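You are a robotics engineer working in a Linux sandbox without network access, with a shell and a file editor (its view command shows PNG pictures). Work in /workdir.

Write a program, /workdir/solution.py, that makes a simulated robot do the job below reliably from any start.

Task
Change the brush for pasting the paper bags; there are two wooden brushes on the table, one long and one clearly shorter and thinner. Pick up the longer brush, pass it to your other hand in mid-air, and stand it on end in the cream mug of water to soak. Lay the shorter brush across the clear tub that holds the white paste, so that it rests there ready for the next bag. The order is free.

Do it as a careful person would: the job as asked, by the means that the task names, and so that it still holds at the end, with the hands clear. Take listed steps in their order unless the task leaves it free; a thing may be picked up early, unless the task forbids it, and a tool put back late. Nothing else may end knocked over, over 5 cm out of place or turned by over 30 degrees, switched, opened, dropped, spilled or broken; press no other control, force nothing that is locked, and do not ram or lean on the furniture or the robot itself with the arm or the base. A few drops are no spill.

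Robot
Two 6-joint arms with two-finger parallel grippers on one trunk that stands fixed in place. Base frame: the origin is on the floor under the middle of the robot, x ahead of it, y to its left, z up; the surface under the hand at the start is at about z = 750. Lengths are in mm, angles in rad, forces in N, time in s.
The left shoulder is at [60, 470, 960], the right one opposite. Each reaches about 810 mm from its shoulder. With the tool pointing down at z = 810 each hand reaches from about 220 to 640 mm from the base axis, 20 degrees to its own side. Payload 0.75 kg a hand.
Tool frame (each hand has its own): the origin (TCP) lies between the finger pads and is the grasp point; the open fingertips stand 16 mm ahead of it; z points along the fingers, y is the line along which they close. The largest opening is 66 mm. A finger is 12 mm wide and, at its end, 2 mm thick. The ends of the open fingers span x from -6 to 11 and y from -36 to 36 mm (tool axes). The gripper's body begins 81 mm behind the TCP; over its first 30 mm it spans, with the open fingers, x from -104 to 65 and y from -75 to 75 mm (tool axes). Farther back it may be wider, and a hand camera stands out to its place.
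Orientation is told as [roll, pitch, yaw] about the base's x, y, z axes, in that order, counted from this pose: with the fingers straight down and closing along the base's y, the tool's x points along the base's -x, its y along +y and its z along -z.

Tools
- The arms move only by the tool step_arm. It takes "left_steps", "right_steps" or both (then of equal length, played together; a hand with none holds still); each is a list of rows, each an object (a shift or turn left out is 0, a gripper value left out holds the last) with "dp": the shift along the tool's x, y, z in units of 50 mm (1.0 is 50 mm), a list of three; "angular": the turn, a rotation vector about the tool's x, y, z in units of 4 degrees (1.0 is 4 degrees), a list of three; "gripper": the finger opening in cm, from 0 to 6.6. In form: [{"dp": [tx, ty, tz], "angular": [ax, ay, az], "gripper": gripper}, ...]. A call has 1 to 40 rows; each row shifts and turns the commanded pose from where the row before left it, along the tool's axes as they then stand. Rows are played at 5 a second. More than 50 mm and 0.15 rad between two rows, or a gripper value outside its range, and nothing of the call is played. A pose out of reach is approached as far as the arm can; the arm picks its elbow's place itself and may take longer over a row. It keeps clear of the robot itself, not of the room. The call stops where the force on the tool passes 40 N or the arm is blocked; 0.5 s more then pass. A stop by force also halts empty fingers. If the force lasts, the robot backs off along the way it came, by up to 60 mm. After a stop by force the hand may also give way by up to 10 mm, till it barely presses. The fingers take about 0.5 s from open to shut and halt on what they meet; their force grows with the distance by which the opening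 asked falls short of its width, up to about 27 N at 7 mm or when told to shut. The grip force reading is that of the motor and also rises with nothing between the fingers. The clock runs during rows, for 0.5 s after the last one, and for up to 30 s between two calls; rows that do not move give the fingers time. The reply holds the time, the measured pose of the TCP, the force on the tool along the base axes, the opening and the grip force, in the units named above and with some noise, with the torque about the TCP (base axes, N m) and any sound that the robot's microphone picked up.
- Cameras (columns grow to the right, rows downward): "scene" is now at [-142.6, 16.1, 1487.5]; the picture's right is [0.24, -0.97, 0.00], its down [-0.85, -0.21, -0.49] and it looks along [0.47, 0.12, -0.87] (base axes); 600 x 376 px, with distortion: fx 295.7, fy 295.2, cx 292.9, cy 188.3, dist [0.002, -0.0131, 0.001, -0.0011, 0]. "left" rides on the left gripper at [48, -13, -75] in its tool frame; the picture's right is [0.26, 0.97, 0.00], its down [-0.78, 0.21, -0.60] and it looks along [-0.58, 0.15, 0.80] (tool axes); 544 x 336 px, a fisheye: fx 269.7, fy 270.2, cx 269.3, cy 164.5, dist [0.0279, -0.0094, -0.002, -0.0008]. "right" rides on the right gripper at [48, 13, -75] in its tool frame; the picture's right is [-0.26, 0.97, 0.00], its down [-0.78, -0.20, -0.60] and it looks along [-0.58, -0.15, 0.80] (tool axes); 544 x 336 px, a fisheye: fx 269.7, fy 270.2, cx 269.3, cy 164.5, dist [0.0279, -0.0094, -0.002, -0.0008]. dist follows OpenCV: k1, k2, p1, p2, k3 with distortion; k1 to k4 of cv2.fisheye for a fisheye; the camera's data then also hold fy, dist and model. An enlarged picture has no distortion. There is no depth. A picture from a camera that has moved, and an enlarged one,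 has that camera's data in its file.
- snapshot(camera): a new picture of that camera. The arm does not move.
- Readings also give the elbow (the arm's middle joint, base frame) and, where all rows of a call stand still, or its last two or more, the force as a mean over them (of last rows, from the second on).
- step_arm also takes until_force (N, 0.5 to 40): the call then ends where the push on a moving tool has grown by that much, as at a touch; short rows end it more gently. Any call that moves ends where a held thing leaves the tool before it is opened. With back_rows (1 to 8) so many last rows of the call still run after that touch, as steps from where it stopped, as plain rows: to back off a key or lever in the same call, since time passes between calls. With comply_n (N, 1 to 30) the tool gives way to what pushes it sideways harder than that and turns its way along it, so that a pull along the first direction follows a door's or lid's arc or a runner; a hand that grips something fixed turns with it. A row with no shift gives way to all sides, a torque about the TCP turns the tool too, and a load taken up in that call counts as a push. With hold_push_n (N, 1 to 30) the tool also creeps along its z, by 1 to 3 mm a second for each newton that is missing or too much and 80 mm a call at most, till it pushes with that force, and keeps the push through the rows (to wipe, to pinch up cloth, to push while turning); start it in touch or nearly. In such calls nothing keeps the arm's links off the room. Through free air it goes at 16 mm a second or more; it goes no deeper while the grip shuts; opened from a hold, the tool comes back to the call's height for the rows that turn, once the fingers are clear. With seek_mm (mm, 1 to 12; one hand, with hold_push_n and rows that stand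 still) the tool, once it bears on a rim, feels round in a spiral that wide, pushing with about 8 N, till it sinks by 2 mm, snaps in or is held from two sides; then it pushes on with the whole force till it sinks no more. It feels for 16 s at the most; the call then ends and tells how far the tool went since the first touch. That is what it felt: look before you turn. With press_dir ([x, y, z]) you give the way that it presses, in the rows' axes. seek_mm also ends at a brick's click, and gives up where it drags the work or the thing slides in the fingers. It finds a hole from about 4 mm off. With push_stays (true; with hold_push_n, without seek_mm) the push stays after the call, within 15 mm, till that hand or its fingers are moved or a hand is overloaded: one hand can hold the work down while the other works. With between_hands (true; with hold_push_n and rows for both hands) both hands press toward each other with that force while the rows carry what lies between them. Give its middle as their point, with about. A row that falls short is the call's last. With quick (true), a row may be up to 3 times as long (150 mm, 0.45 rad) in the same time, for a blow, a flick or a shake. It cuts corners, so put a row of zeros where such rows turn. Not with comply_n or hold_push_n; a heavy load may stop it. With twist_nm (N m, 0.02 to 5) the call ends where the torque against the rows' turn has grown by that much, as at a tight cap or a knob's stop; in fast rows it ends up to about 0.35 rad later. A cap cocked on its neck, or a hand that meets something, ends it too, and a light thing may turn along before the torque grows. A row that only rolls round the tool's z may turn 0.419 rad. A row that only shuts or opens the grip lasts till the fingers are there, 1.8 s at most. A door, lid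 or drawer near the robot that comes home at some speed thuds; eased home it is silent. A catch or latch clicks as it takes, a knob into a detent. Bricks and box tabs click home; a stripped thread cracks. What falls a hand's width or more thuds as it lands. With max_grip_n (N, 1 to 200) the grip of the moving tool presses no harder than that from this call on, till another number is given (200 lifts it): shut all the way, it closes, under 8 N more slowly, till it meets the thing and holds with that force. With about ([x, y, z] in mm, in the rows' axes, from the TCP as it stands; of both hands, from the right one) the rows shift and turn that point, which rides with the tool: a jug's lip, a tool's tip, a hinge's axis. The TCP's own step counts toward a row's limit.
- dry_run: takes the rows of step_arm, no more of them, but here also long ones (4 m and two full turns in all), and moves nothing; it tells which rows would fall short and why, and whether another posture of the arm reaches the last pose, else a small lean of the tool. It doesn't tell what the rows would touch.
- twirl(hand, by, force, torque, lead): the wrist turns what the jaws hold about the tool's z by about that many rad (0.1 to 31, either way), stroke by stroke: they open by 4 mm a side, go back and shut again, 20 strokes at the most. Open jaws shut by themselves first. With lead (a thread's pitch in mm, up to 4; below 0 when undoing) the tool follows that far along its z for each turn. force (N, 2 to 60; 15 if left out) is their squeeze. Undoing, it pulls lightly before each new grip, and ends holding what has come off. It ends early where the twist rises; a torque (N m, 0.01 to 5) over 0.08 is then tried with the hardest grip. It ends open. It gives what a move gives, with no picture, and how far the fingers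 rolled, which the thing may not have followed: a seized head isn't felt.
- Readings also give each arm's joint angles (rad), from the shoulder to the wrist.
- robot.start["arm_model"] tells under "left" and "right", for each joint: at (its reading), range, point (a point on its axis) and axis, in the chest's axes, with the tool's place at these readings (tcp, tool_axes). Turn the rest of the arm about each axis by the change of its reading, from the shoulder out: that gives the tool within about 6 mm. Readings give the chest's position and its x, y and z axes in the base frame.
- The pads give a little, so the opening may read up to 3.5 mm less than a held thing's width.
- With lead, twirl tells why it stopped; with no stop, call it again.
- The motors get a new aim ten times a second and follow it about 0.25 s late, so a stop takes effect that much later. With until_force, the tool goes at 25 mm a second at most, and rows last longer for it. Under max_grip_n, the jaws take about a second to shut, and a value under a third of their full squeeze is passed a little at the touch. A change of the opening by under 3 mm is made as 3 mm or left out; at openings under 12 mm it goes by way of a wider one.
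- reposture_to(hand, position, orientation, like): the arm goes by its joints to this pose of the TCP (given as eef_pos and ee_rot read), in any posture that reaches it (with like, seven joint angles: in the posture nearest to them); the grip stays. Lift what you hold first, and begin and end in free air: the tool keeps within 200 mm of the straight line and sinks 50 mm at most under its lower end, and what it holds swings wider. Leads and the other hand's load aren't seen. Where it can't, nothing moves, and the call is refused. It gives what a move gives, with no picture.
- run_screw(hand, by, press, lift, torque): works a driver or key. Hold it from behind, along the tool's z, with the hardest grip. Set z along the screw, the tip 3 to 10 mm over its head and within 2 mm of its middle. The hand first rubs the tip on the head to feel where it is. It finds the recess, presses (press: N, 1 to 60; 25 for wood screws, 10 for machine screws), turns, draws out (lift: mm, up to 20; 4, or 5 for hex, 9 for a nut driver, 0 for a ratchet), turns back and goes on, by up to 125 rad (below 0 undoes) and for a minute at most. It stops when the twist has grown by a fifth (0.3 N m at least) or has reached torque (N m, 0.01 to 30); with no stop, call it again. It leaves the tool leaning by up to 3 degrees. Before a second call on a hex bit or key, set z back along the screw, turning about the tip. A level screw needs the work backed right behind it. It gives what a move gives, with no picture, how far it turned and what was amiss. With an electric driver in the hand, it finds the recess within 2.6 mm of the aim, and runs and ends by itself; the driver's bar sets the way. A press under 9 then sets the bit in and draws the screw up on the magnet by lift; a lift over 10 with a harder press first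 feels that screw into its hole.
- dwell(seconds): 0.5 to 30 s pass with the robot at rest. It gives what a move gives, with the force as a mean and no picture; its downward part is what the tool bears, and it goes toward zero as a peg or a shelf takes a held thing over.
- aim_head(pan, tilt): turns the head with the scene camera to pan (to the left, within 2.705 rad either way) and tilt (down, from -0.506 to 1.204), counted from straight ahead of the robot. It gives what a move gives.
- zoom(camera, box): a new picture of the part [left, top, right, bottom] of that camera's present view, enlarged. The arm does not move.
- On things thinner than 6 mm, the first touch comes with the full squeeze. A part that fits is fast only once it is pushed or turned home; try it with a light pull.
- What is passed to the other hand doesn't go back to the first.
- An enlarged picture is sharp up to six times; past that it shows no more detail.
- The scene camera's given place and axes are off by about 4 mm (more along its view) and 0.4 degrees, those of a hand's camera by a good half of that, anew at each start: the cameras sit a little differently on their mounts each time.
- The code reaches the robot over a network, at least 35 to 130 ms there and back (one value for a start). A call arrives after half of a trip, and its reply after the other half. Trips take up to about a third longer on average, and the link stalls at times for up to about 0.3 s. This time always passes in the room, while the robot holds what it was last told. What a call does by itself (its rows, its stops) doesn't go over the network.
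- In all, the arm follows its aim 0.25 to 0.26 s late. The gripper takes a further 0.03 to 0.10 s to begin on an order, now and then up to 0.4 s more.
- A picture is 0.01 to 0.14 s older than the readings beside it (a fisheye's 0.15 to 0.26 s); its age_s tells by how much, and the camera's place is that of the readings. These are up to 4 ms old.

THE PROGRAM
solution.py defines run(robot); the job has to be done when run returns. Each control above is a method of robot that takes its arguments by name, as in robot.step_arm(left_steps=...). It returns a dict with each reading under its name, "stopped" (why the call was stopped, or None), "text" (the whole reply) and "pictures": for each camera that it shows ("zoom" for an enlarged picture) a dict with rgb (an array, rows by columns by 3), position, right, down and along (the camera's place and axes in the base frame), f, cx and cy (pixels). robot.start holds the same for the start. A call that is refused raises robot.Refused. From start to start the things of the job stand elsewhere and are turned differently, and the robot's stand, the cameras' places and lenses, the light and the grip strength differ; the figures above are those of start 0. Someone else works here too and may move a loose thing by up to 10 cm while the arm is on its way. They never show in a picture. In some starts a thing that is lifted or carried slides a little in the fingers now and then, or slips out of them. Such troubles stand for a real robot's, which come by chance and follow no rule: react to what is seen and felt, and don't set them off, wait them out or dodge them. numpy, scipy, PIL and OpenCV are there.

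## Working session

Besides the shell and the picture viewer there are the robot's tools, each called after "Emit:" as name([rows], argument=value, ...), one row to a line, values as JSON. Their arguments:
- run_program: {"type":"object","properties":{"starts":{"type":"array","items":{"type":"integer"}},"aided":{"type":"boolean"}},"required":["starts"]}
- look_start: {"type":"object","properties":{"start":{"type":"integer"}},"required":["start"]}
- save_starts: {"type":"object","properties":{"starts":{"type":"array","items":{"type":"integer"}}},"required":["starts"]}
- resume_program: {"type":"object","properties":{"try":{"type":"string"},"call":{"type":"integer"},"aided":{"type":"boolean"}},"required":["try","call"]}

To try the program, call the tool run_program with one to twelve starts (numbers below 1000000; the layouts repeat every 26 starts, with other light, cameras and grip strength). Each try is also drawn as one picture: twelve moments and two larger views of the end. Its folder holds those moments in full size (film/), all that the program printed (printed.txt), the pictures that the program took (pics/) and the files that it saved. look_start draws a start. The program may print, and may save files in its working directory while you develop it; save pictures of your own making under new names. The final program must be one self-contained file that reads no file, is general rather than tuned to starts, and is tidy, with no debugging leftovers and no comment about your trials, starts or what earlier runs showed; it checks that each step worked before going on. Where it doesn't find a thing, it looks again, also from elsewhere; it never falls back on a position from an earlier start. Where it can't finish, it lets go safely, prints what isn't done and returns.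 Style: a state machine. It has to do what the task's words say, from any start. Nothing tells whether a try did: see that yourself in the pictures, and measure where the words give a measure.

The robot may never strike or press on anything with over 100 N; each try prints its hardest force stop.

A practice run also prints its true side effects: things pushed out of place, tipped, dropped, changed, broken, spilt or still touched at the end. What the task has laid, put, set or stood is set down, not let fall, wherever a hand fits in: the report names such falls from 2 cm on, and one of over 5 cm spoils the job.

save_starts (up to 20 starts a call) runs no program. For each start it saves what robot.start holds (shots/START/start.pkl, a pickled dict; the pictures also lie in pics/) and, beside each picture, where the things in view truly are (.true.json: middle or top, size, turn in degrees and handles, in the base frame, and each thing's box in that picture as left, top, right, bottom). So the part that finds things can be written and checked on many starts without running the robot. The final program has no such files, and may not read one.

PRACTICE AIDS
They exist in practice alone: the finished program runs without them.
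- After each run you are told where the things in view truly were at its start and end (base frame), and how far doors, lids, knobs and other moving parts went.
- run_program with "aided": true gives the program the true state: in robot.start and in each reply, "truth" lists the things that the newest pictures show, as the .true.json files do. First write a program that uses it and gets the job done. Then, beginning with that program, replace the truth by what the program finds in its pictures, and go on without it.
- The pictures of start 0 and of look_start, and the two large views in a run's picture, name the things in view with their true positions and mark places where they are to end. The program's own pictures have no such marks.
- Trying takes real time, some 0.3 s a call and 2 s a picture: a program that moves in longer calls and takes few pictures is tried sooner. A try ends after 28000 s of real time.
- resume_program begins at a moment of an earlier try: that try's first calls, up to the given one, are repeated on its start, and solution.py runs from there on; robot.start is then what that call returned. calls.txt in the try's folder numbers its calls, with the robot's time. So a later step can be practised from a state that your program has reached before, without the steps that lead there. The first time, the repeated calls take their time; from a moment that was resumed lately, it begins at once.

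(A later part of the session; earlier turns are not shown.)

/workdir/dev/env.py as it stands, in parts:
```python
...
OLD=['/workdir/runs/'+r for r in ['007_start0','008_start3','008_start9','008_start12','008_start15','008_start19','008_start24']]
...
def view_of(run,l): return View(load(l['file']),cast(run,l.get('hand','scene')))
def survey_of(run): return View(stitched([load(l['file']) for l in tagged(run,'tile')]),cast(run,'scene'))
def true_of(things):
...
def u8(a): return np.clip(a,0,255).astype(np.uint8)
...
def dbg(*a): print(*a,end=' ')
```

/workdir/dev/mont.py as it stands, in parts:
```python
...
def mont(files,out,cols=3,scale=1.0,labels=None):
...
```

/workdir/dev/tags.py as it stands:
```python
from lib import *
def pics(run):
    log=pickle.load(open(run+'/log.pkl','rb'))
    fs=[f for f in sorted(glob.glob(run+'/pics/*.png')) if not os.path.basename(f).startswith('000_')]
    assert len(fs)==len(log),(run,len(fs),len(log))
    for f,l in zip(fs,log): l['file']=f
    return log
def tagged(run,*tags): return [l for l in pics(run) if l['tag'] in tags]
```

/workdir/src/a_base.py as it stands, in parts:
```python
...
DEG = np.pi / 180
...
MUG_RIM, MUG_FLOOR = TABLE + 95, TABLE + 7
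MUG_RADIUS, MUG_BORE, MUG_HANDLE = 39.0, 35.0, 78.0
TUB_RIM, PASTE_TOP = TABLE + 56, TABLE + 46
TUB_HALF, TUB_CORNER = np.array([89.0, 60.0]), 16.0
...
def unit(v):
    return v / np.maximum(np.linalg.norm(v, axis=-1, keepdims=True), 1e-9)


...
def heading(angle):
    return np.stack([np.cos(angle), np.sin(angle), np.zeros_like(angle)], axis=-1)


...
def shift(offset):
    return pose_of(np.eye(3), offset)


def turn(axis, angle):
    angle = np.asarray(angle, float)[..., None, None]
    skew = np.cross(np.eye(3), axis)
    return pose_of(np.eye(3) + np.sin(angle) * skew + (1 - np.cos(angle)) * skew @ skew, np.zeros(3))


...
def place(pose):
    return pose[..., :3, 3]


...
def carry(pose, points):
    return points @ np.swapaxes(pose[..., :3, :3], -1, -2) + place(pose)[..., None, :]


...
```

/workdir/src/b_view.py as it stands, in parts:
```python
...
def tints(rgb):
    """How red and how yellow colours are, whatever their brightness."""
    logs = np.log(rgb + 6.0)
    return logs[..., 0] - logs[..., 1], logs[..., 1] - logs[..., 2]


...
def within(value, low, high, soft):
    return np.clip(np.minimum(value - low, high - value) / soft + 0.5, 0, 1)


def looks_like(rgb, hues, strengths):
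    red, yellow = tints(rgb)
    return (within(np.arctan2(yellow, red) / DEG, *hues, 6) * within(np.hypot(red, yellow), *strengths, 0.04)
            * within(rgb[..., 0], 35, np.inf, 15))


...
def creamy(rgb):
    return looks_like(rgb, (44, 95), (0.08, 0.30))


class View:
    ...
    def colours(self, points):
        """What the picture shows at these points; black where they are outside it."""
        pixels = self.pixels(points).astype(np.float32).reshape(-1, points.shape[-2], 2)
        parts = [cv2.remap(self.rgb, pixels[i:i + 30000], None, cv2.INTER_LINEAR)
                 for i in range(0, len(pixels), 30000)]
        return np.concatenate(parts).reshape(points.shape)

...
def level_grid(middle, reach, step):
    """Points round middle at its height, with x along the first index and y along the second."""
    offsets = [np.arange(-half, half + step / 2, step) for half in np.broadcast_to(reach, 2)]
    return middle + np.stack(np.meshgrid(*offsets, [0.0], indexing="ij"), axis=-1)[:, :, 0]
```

View /workdir/dev/v.png

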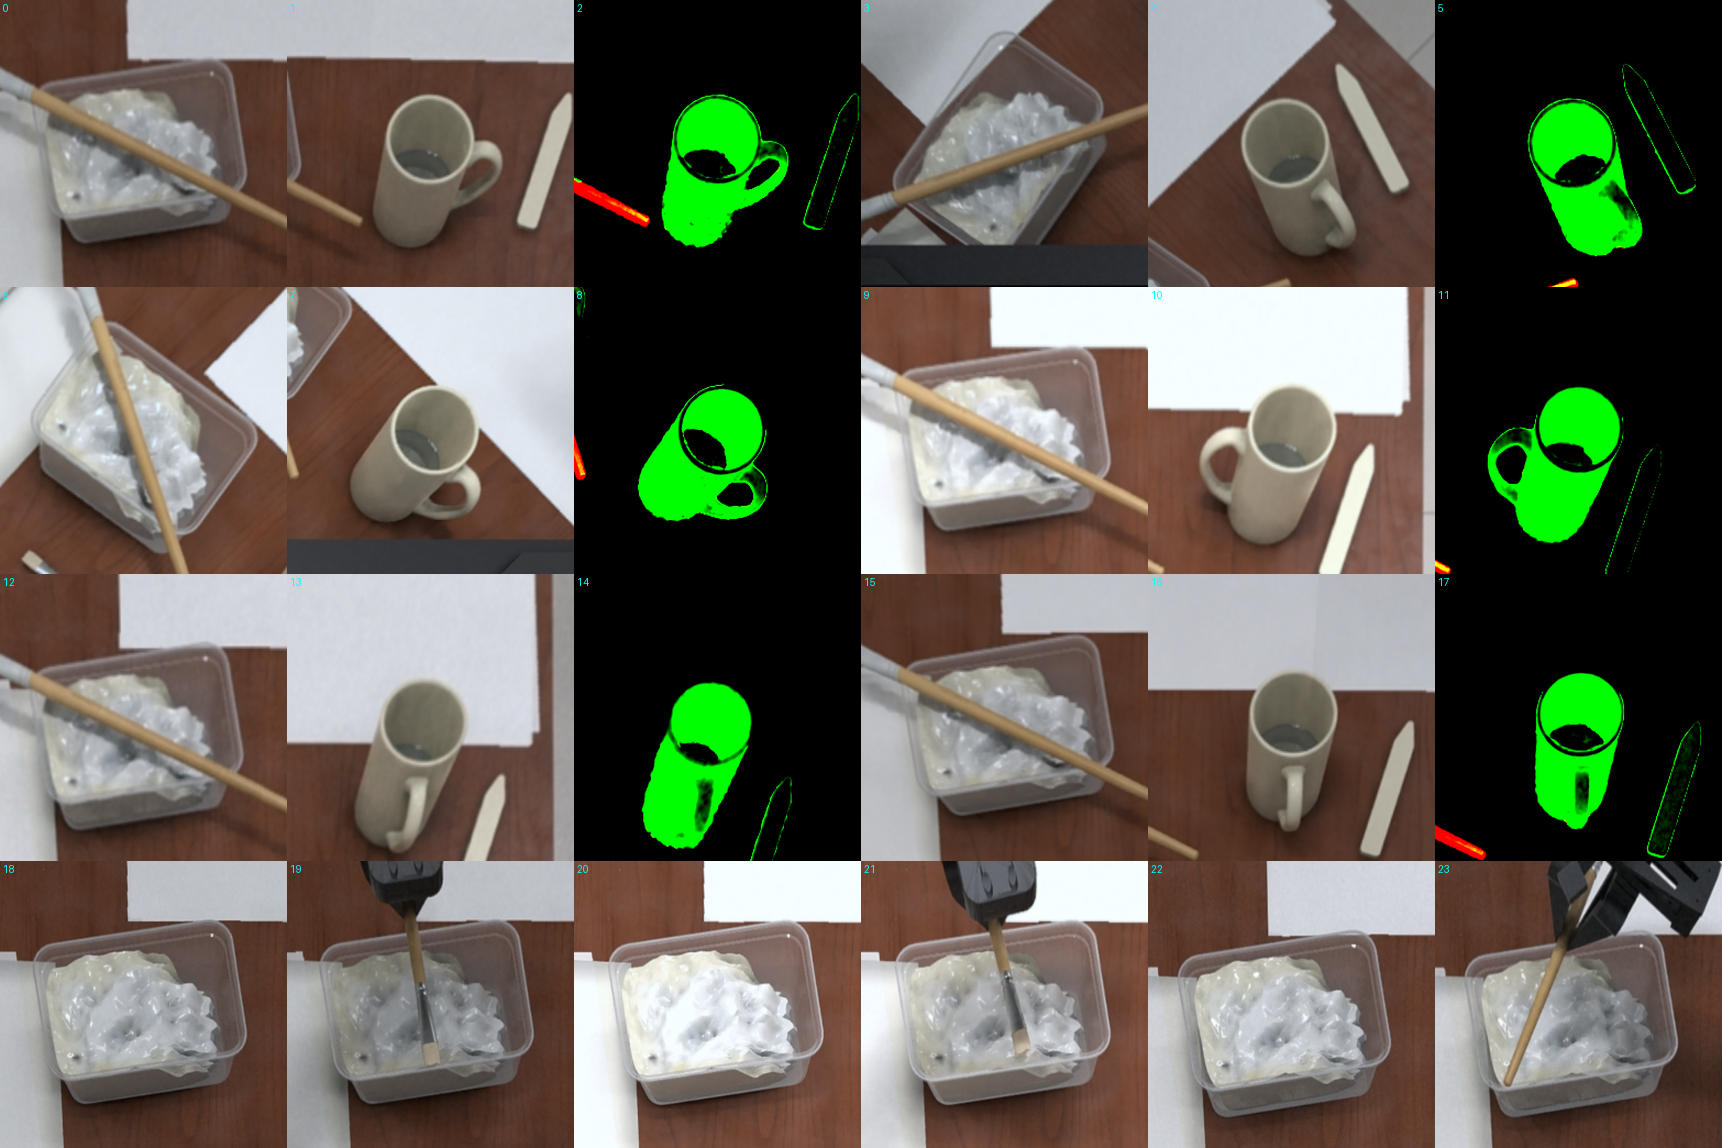

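```bash
cd /workdir && cat > src/b_find.py <<'E'

# ---------------------------------------------------------------- finding the mug and the tub

ROUND = heading(np.arange(0, 360, 10) * DEG)


def best_spot(spots, scores):
    best = np.unravel_index(np.argmax(scores), scores.shape)
    return spots[best], scores[best]


def lightness(view, points):
    return np.log(view.colours(points).mean(-1) + 10)


def find_mug(view, middle, reach):
    """The middle of the mug's rim, or None. The body is a cream patch, the rim a light ring."""
    spots = level_grid(np.r_[middle[:2], MUG_RIM], reach, 8.0)
    body = np.concatenate([28 * ROUND[::4] - depth * Z for depth in (0, 55, 85)])
    spot, share = best_spot(spots, creamy(view.colours(spots[..., None, :] + body)).mean(-1))
    spots = level_grid(spot, 30, 1.0)
    inner, rim, outer = [lightness(view, spots[..., None, :] + radius * ROUND)
                         for radius in (MUG_BORE - 3, MUG_BORE + 2, MUG_RADIUS + 3)]
    spot, ring = best_spot(spots, np.clip(np.minimum(rim - inner, np.abs(rim - outer)) / 0.12, 0, 1).mean(-1))
    dbg(f"    mug share {share:.2f} ring {ring:.2f}")  #DBG
    return spot if share > 0.4 and ring > 0.45 else None


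def handle_ways(view, mug):
    """The directions in which the mug's handle may stick out; the body can hide some."""
    arch = [mug + reach * ROUND - depth * Z for reach, depth in ((52, 17), (64, 23), (72, 36), (70, 52), (58, 68))]
    red, yellow = tints(view.colours(np.stack(arch, axis=1)))
    share = (within(red, -0.1, 0.27, 0.05) * within(yellow, 0.04, 0.35, 0.03)).mean(-1)
    return ROUND[share > min(0.7, share.max() - 0.1)]


def tub_outline():
    """Points on the tub's rim in its own frame, and the outward direction at each."""
    points, normals = [], []
    for quarter in range(4):
        out, ahead = heading(np.array([quarter, quarter + 1]) * 90 * DEG)
        depth, span = np.roll(TUB_HALF, quarter) - TUB_CORNER
        for offset in np.linspace(-span, span, int(span / 8) + 2):
            points.append((depth + TUB_CORNER - 2) * out + offset * ahead)
            normals.append(out)
    return np.array(points), np.array(normals)


def find_tub(view, middle, reach):
    """The tub's frame, on the middle of its rim, or None. The rim is a thin light line round lumpy paste."""
    step = 2.0
    spots = level_grid(np.r_[middle[:2], TUB_RIM], np.add(reach, 110), step)
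    rgb = view.colours(spots)
    light = np.log(rgb.mean(-1) + 10).astype(np.float32)
    pale = within(np.hypot(*tints(rgb)), -1, 0.15, 0.05) * within(rgb[..., 1], 70, np.inf, 20)
    lumps = within(np.abs(ndimage.gaussian_laplace(light, 1.2)), 0.002, 0.06, 0.002)
    paste = ndimage.uniform_filter(pale * lumps, int(80 / step))
    points, normals = tub_outline()
    best, best_score = None, 0.0
    for yaw in np.arange(0, 180, 3) * DEG:
        rotation, rim = turn(Z, yaw), np.zeros_like(light)
        for normal in np.unique(normals.round(), axis=0):
            across = carry(rotation, normal[None])[0, :2] * 4 / step
            ridge = light - np.maximum(slid(light, across), slid(light, -across))
            ridge = cv2.dilate(np.clip(ridge / 0.05, 0, 1), np.ones((2, 2)))
            rim += sum(slid(ridge, offset[:2] / step) for offset in carry(rotation, points[normals @ normal > 0.5]))
        spot, score = best_spot(spots, rim / len(points) * np.minimum(paste / 0.4, 1))
        if score > best_score:
            best, best_score = shift(spot) @ rotation, score
    dbg(f"    tub score {best_score:.2f}")  #DBG
    return best if best_score > 0.45 else None


def slid(image, offset):
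    """The image with each value taken from this offset in rows and columns."""
    motion = np.array([[1, 0, -offset[1]], [0, 1, -offset[0]]], float)
    return cv2.warpAffine(image, motion, image.shape[::-1], borderMode=cv2.BORDER_REPLICATE)
E
sed -i 's/(44, 95), (0.10, 0.30)/(44, 95), (0.08, 0.30)/' src/b_view.py
echo "def dbg(*a): print(*a,end=' ')" >> dev/env.py
cat > dev/t2.py <<'E'
from env import *
def yaw(p): return np.degrees(np.arctan2(p[1,0],p[0,0]))
for r in OLD:
    T=true_of(tagged(r,'scene')[0]['truth'])
    V=[('survey',survey_of(r),np.array([480,0,0]),(280,460))]
    for l in tagged(r,'over_mug','in_mug','stood'): V.append((l['tag'],view_of(r,l),place(T['mug']),100))
    for tag,v,m,re in V:
        t=time.time(); g=find_mug(v,m,re); print(r[-7:],tag,None if g is None else g-place(T['mug']),f'{time.time()-t:.1f}s',end=' ')
        if g is not None and tag=='survey':
            w=handle_ways(v,g); print('true',round(yaw(T['mug'])),np.degrees(np.arctan2(w[:,1],w[:,0])).round().astype(int),end='')
        print()
    V=V[:1]+[(l['tag'],view_of(r,l),place(T['tub']),100) for l in tagged(r,'over_tub','on_tub','laid')]
    for tag,v,m,re in V:
        t=time.time(); g=find_tub(v,m,re); print(r[-7:],tag,None if g is None else (place(g)-place(T['tub']),round((yaw(g)-yaw(T['tub'])+90)%180-90)),f'{time.time()-t:.1f}s')
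E
cd dev && python3 t2.py
```

```text
    mug share 0.90 ring 0.99 _start0 survey [3.3 0.  0. ] 0.1s true -89 [  0 -90 -80 -30 -20 -10]
    mug share 0.93 ring 0.96 _start0 over_mug [3. 0. 0.] 0.1s 
    mug share 0.91 ring 0.94 _start0 in_mug [3. 0. 0.] 0.1s 
    mug share 0.84 ring 0.92 _start0 stood [ 4. -1.  0.] 0.1s 
    tub score 0.55 _start0 survey (array([9., 1., 0.]), 0) 2.9s
    tub score 0.64 _start0 over_tub (array([10.,  2.,  0.]), 0) 1.0s
    tub score 0.65 _start0 on_tub (array([ 36., -22.,   0.]), -90) 0.6s
    tub score 0.66 _start0 laid (array([8., 0., 0.]), -3) 0.7s
    mug share 0.89 ring 1.00 _start3 survey [-0.4  4.6  0. ] 0.1s true -135 [   0   10   20   30   40 -140 -130]
    mug share 0.88 ring 0.95 _start3 over_mug [-1.  6.  0.] 0.1s 
    tub score 0.58 _start3 survey (array([-2., 11.,  0.]), -1) 2.5s
    mug share 0.88 ring 1.00 _start9 survey [-0.4 -4.4  0. ] 0.1s true -135 [-140 -130  -40]
    tub score 0.60 _start9 survey (array([ 3., -4.,  0.]), -3) 3.7s
    mug share 0.88 ring 1.00 start12 survey [ 1. -1.  0.] 0.1s true 87 [  0  80  90 -50 -40 -30 -20 -10]
    mug share 0.92 ring 0.95 start12 over_mug [1. 0. 0.] 0.1s 
    mug share 0.96 ring 0.94 start12 in_mug [ 2. -1.  0.] 0.1s 
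    mug share 0.87 ring 0.91 start12 stood [1. 0. 0.] 0.1s 
    tub score 0.57 start12 survey (array([ 9., -2.,  0.]), 0) 2.2s
    tub score 0.62 start12 over_tub (array([ 0., -2.,  0.]), 0) 0.6s
    tub score 0.59 start12 on_tub (array([30.,  4.,  0.]), -84) 0.6s
    tub score 0.58 start12 laid (array([8., 0., 0.]), -3) 0.8s
    mug share 0.95 ring 0.99 start15 survey [-6.   5.3  0. ] 0.1s true 179 [  0 150 160 170 180 -40 -30 -20 -10]
    mug share 0.94 ring 0.99 start15 over_mug [-5.  6.  0.] 0.1s 
    mug share 0.90 ring 0.91 start15 in_mug [-5.  5.  0.] 0.1s 
    mug share 0.92 ring 0.91 start15 stood [-6.  5.  0.] 0.1s 
    tub score 0.52 start15 survey (array([-17.,   1.,   0.]), 6) 3.0s
    tub score 0.62 start15 over_tub (array([-4., 26.,  0.]), -90) 0.8s
    tub score 0.59 start15 on_tub (array([ -2., -28.,   0.]), -3) 0.6s
    tub score 0.62 start15 laid (array([-4.,  6.,  0.]), 0) 0.6s
    mug share 0.88 ring 1.00 start19 survey [ 3. -2.  0.] 0.1s true -177 [180 -10]
    tub score 0.57 start19 survey (array([ 5., -2.,  0.]), 0) 2.3s
    mug share 0.96 ring 1.00 start24 survey [-12.7   7.6   0. ] 0.1s true 169 [   0   10   20  160  170  180 -170  -30  -20  -10]
    mug share 0.97 ring 1.00 start24 over_mug [-13.   7.   0.] 0.0s 
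    mug share 0.92 ring 0.94 start24 in_mug [-14.   7.   0.] 0.0s 
    mug share 0.94 ring 0.92 start24 stood [-13.   7.   0.] 0.0s 
    tub score 0.55 start24 survey (array([-11.,   5.,   0.]), -3) 2.3s
```

```bash
cd /workdir && cat > dev/t3.py <<'E'
from env import *
ims=[]
for r in [OLD[0],OLD[1],OLD[4],OLD[6]]:
    T=true_of(tagged(r,'scene')[0]['truth'])
    v=survey_of(r)
    g=level_grid(np.zeros(3),(130,100),1.0); P=carry(T['tub'],g.reshape(-1,3)).reshape(g.shape).transpose(1,0,2)
    c=v.colours(np.ascontiguousarray(P)); ims.append(u8(c*1.3))
    L=np.log(c.mean(-1)+10).astype(np.float32)
    out=[]
    for ax in(0,1):
        S=ndimage.uniform_filter1d(L,24,axis=1-ax); S=ndimage.gaussian_filter1d(S,1,axis=ax)
        out.append(np.clip((S-np.maximum(np.roll(S,5,ax),np.roll(S,-5,ax)))/0.1,0,1))
    ims.append(u8(np.stack([out[0],out[1],0*L],-1)*255))
    out=[]
    for ax in(0,1):
        S=ndimage.gaussian_filter1d(L,1,axis=ax); S=np.clip((S-np.maximum(np.roll(S,5,ax),np.roll(S,-5,ax)))/0.1,0,1)
        out.append(ndimage.percentile_filter(S,25,size=(1,25) if ax==0 else (25,1)))
    ims.append(u8(np.stack([out[0],out[1],0*L],-1)*255))
mont(ims,'/workdir/dev/v.png',3,2)
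E
cd dev && python3 t3.py
```

```text
(no output)
```

View /workdir/dev/v.png

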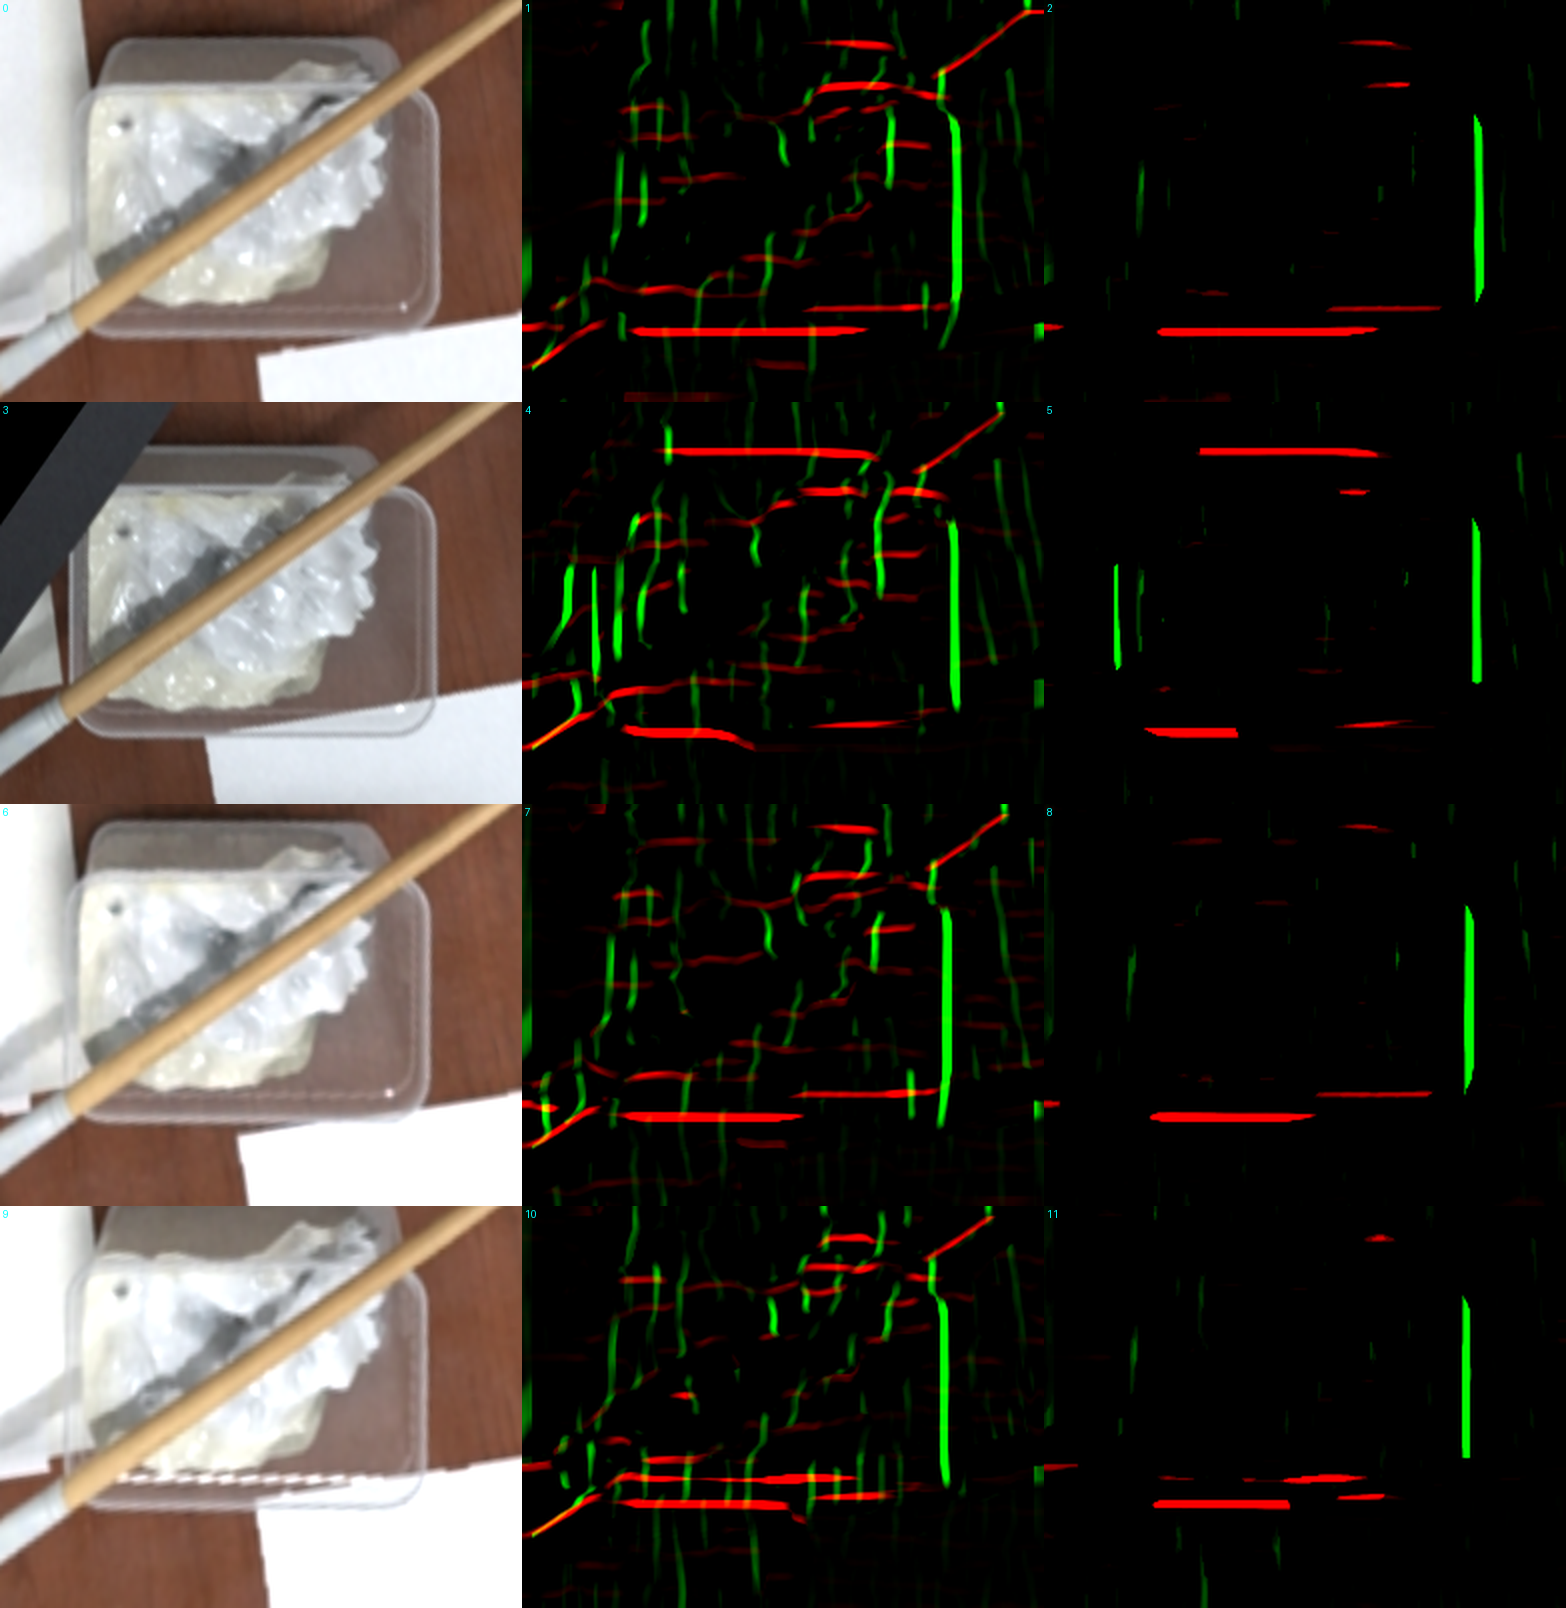

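```bash
cd /workdir && python3 - <<'E'
s=open('src/b_find.py').read()
i=s.index('def tub_outline')
s=s[:i]+'''def tub_outline():
    """Points round the tub's rim in its own frame, and the outward direction at each."""
    angles = np.arange(0, 360, 5) * DEG
    rays = heading(angles) * np.r_[TUB_HALF, 0]
    points = rays / np.max(np.abs(rays[:, :2]) / TUB_HALF, axis=1, keepdims=True)
    core = np.clip(points, -np.r_[TUB_HALF - TUB_CORNER, 0], np.r_[TUB_HALF - TUB_CORNER, 0])
    normals = unit(points - core)
    return core + TUB_CORNER * normals, normals


def find_tub(view, middle, reach):
    """The tub's frame, on the middle of its rim, or None. It is an outline round lumpy white paste."""
    step, margin = 1.5, 80
    spots = level_grid(np.r_[middle[:2], TUB_RIM], np.add(reach, margin * step), step)
    rgb = view.colours(spots)
    light = np.log(rgb.mean(-1) + 10)
    slope = sum(part * ndimage.gaussian_filter(light, 0.8, order) for part, order in ((1, (1, 0)), (1j, (0, 1))))
    edges = ndimage.gaussian_filter(slope ** 2 / (np.abs(slope) ** 2 + 0.02 ** 2), 1.0)
    bare = looks_like(rgb, (10, 43), (0.33, 1.0))
    pale = ndimage.minimum_filter(within(np.hypot(*tints(rgb)), -1, 0.15, 0.05) * (rgb[..., 1] > 60), 5)
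    paste = ndimage.uniform_filter(pale * within(np.abs(slope), 0.006, np.inf, 0.006), 50)
    cells = np.argwhere(ndimage.maximum_filter(paste, 25)[margin:-margin:2, margin:-margin:2] > 0.3) * 2 + margin
    if not len(cells):
        return None

    def values(image, offsets):
        rows, columns = np.round(offsets[:, :2] / step).astype(int).T
        return image.ravel()[(cells @ [image.shape[1], 1])[:, None] + rows * image.shape[1] + columns]

    best, best_score = None, 0.0
    for yaw in np.arange(0, 180, 3) * DEG:
        points, normals = [carry(turn(Z, yaw), part) for part in tub_outline()]
        facing = (normals[:, 0] - 1j * normals[:, 1]) ** 2
        scores = ((values(edges, points) * facing).real + values(bare, points + 6 * normals) / 2
                  - values(bare, points - 4 * normals)).mean(-1) * np.minimum(paste[tuple(cells.T)] / 0.3, 1)
        cell, score = best_spot(cells, scores)
        if score > best_score:
            best, best_score = shift(spots[tuple(cell)]) @ turn(Z, yaw), score
            note = paste[tuple(cell)], len(cells)  #DBG
    dbg(f"    tub score {best_score:.2f} paste {note[0]:.2f} {note[1]}")  #DBG
    return best if best_score > 0.4 else None
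'''
open('src/b_find.py','w').write(s)
E
cd dev && python3 t2.py | grep -v mug
```

```text
    tub score 0.86 paste 0.59 13921 _start0 survey (array([ 5., -1.,  0.]), 0) 1.9s
    tub score 0.83 paste 0.81 3719 _start0 over_tub (array([2., 2., 0.]), 0) 0.3s
    tub score 0.72 paste 0.56 3718 _start0 on_tub (array([2., 2., 0.]), 0) 0.4s
    tub score 0.84 paste 0.66 3426 _start0 laid (array([5., 2., 0.]), 0) 0.4s
    tub score 0.84 paste 0.64 9549 _start3 survey (array([-1.,  4.,  0.]), -1) 1.6s
    tub score 0.84 paste 0.63 26662 _start9 survey (array([ 0., -2.,  0.]), 0) 3.4s
    tub score 0.84 paste 0.60 12401 start12 survey (array([ 5., -2.,  0.]), -3) 1.3s
    tub score 0.83 paste 0.88 3799 start12 over_tub (array([ 2., -1.,  0.]), -3) 0.4s
    tub score 0.70 paste 0.51 3651 start12 on_tub (array([ 2., -1.,  0.]), -3) 0.3s
    tub score 0.81 paste 0.71 3658 start12 laid (array([ 5., -1.,  0.]), 0) 0.3s
    tub score 0.78 paste 0.60 19712 start15 survey (array([-6.,  1.,  0.]), 0) 2.3s
    tub score 0.86 paste 0.81 3572 start15 over_tub (array([-7.,  5.,  0.]), 0) 0.3s
    tub score 0.62 paste 0.47 3258 start15 on_tub (array([-7.,  5.,  0.]), 0) 0.3s
    tub score 0.88 paste 0.70 3933 start15 laid (array([-7.,  5.,  0.]), 0) 0.4s
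    tub score 0.86 paste 0.63 8614 start19 survey (array([ 1., -6.,  0.]), 0) 0.9s
    tub score 0.72 paste 0.60 26683 start24 survey (array([-12.,   7.,   0.]), 0) 3.5s
```

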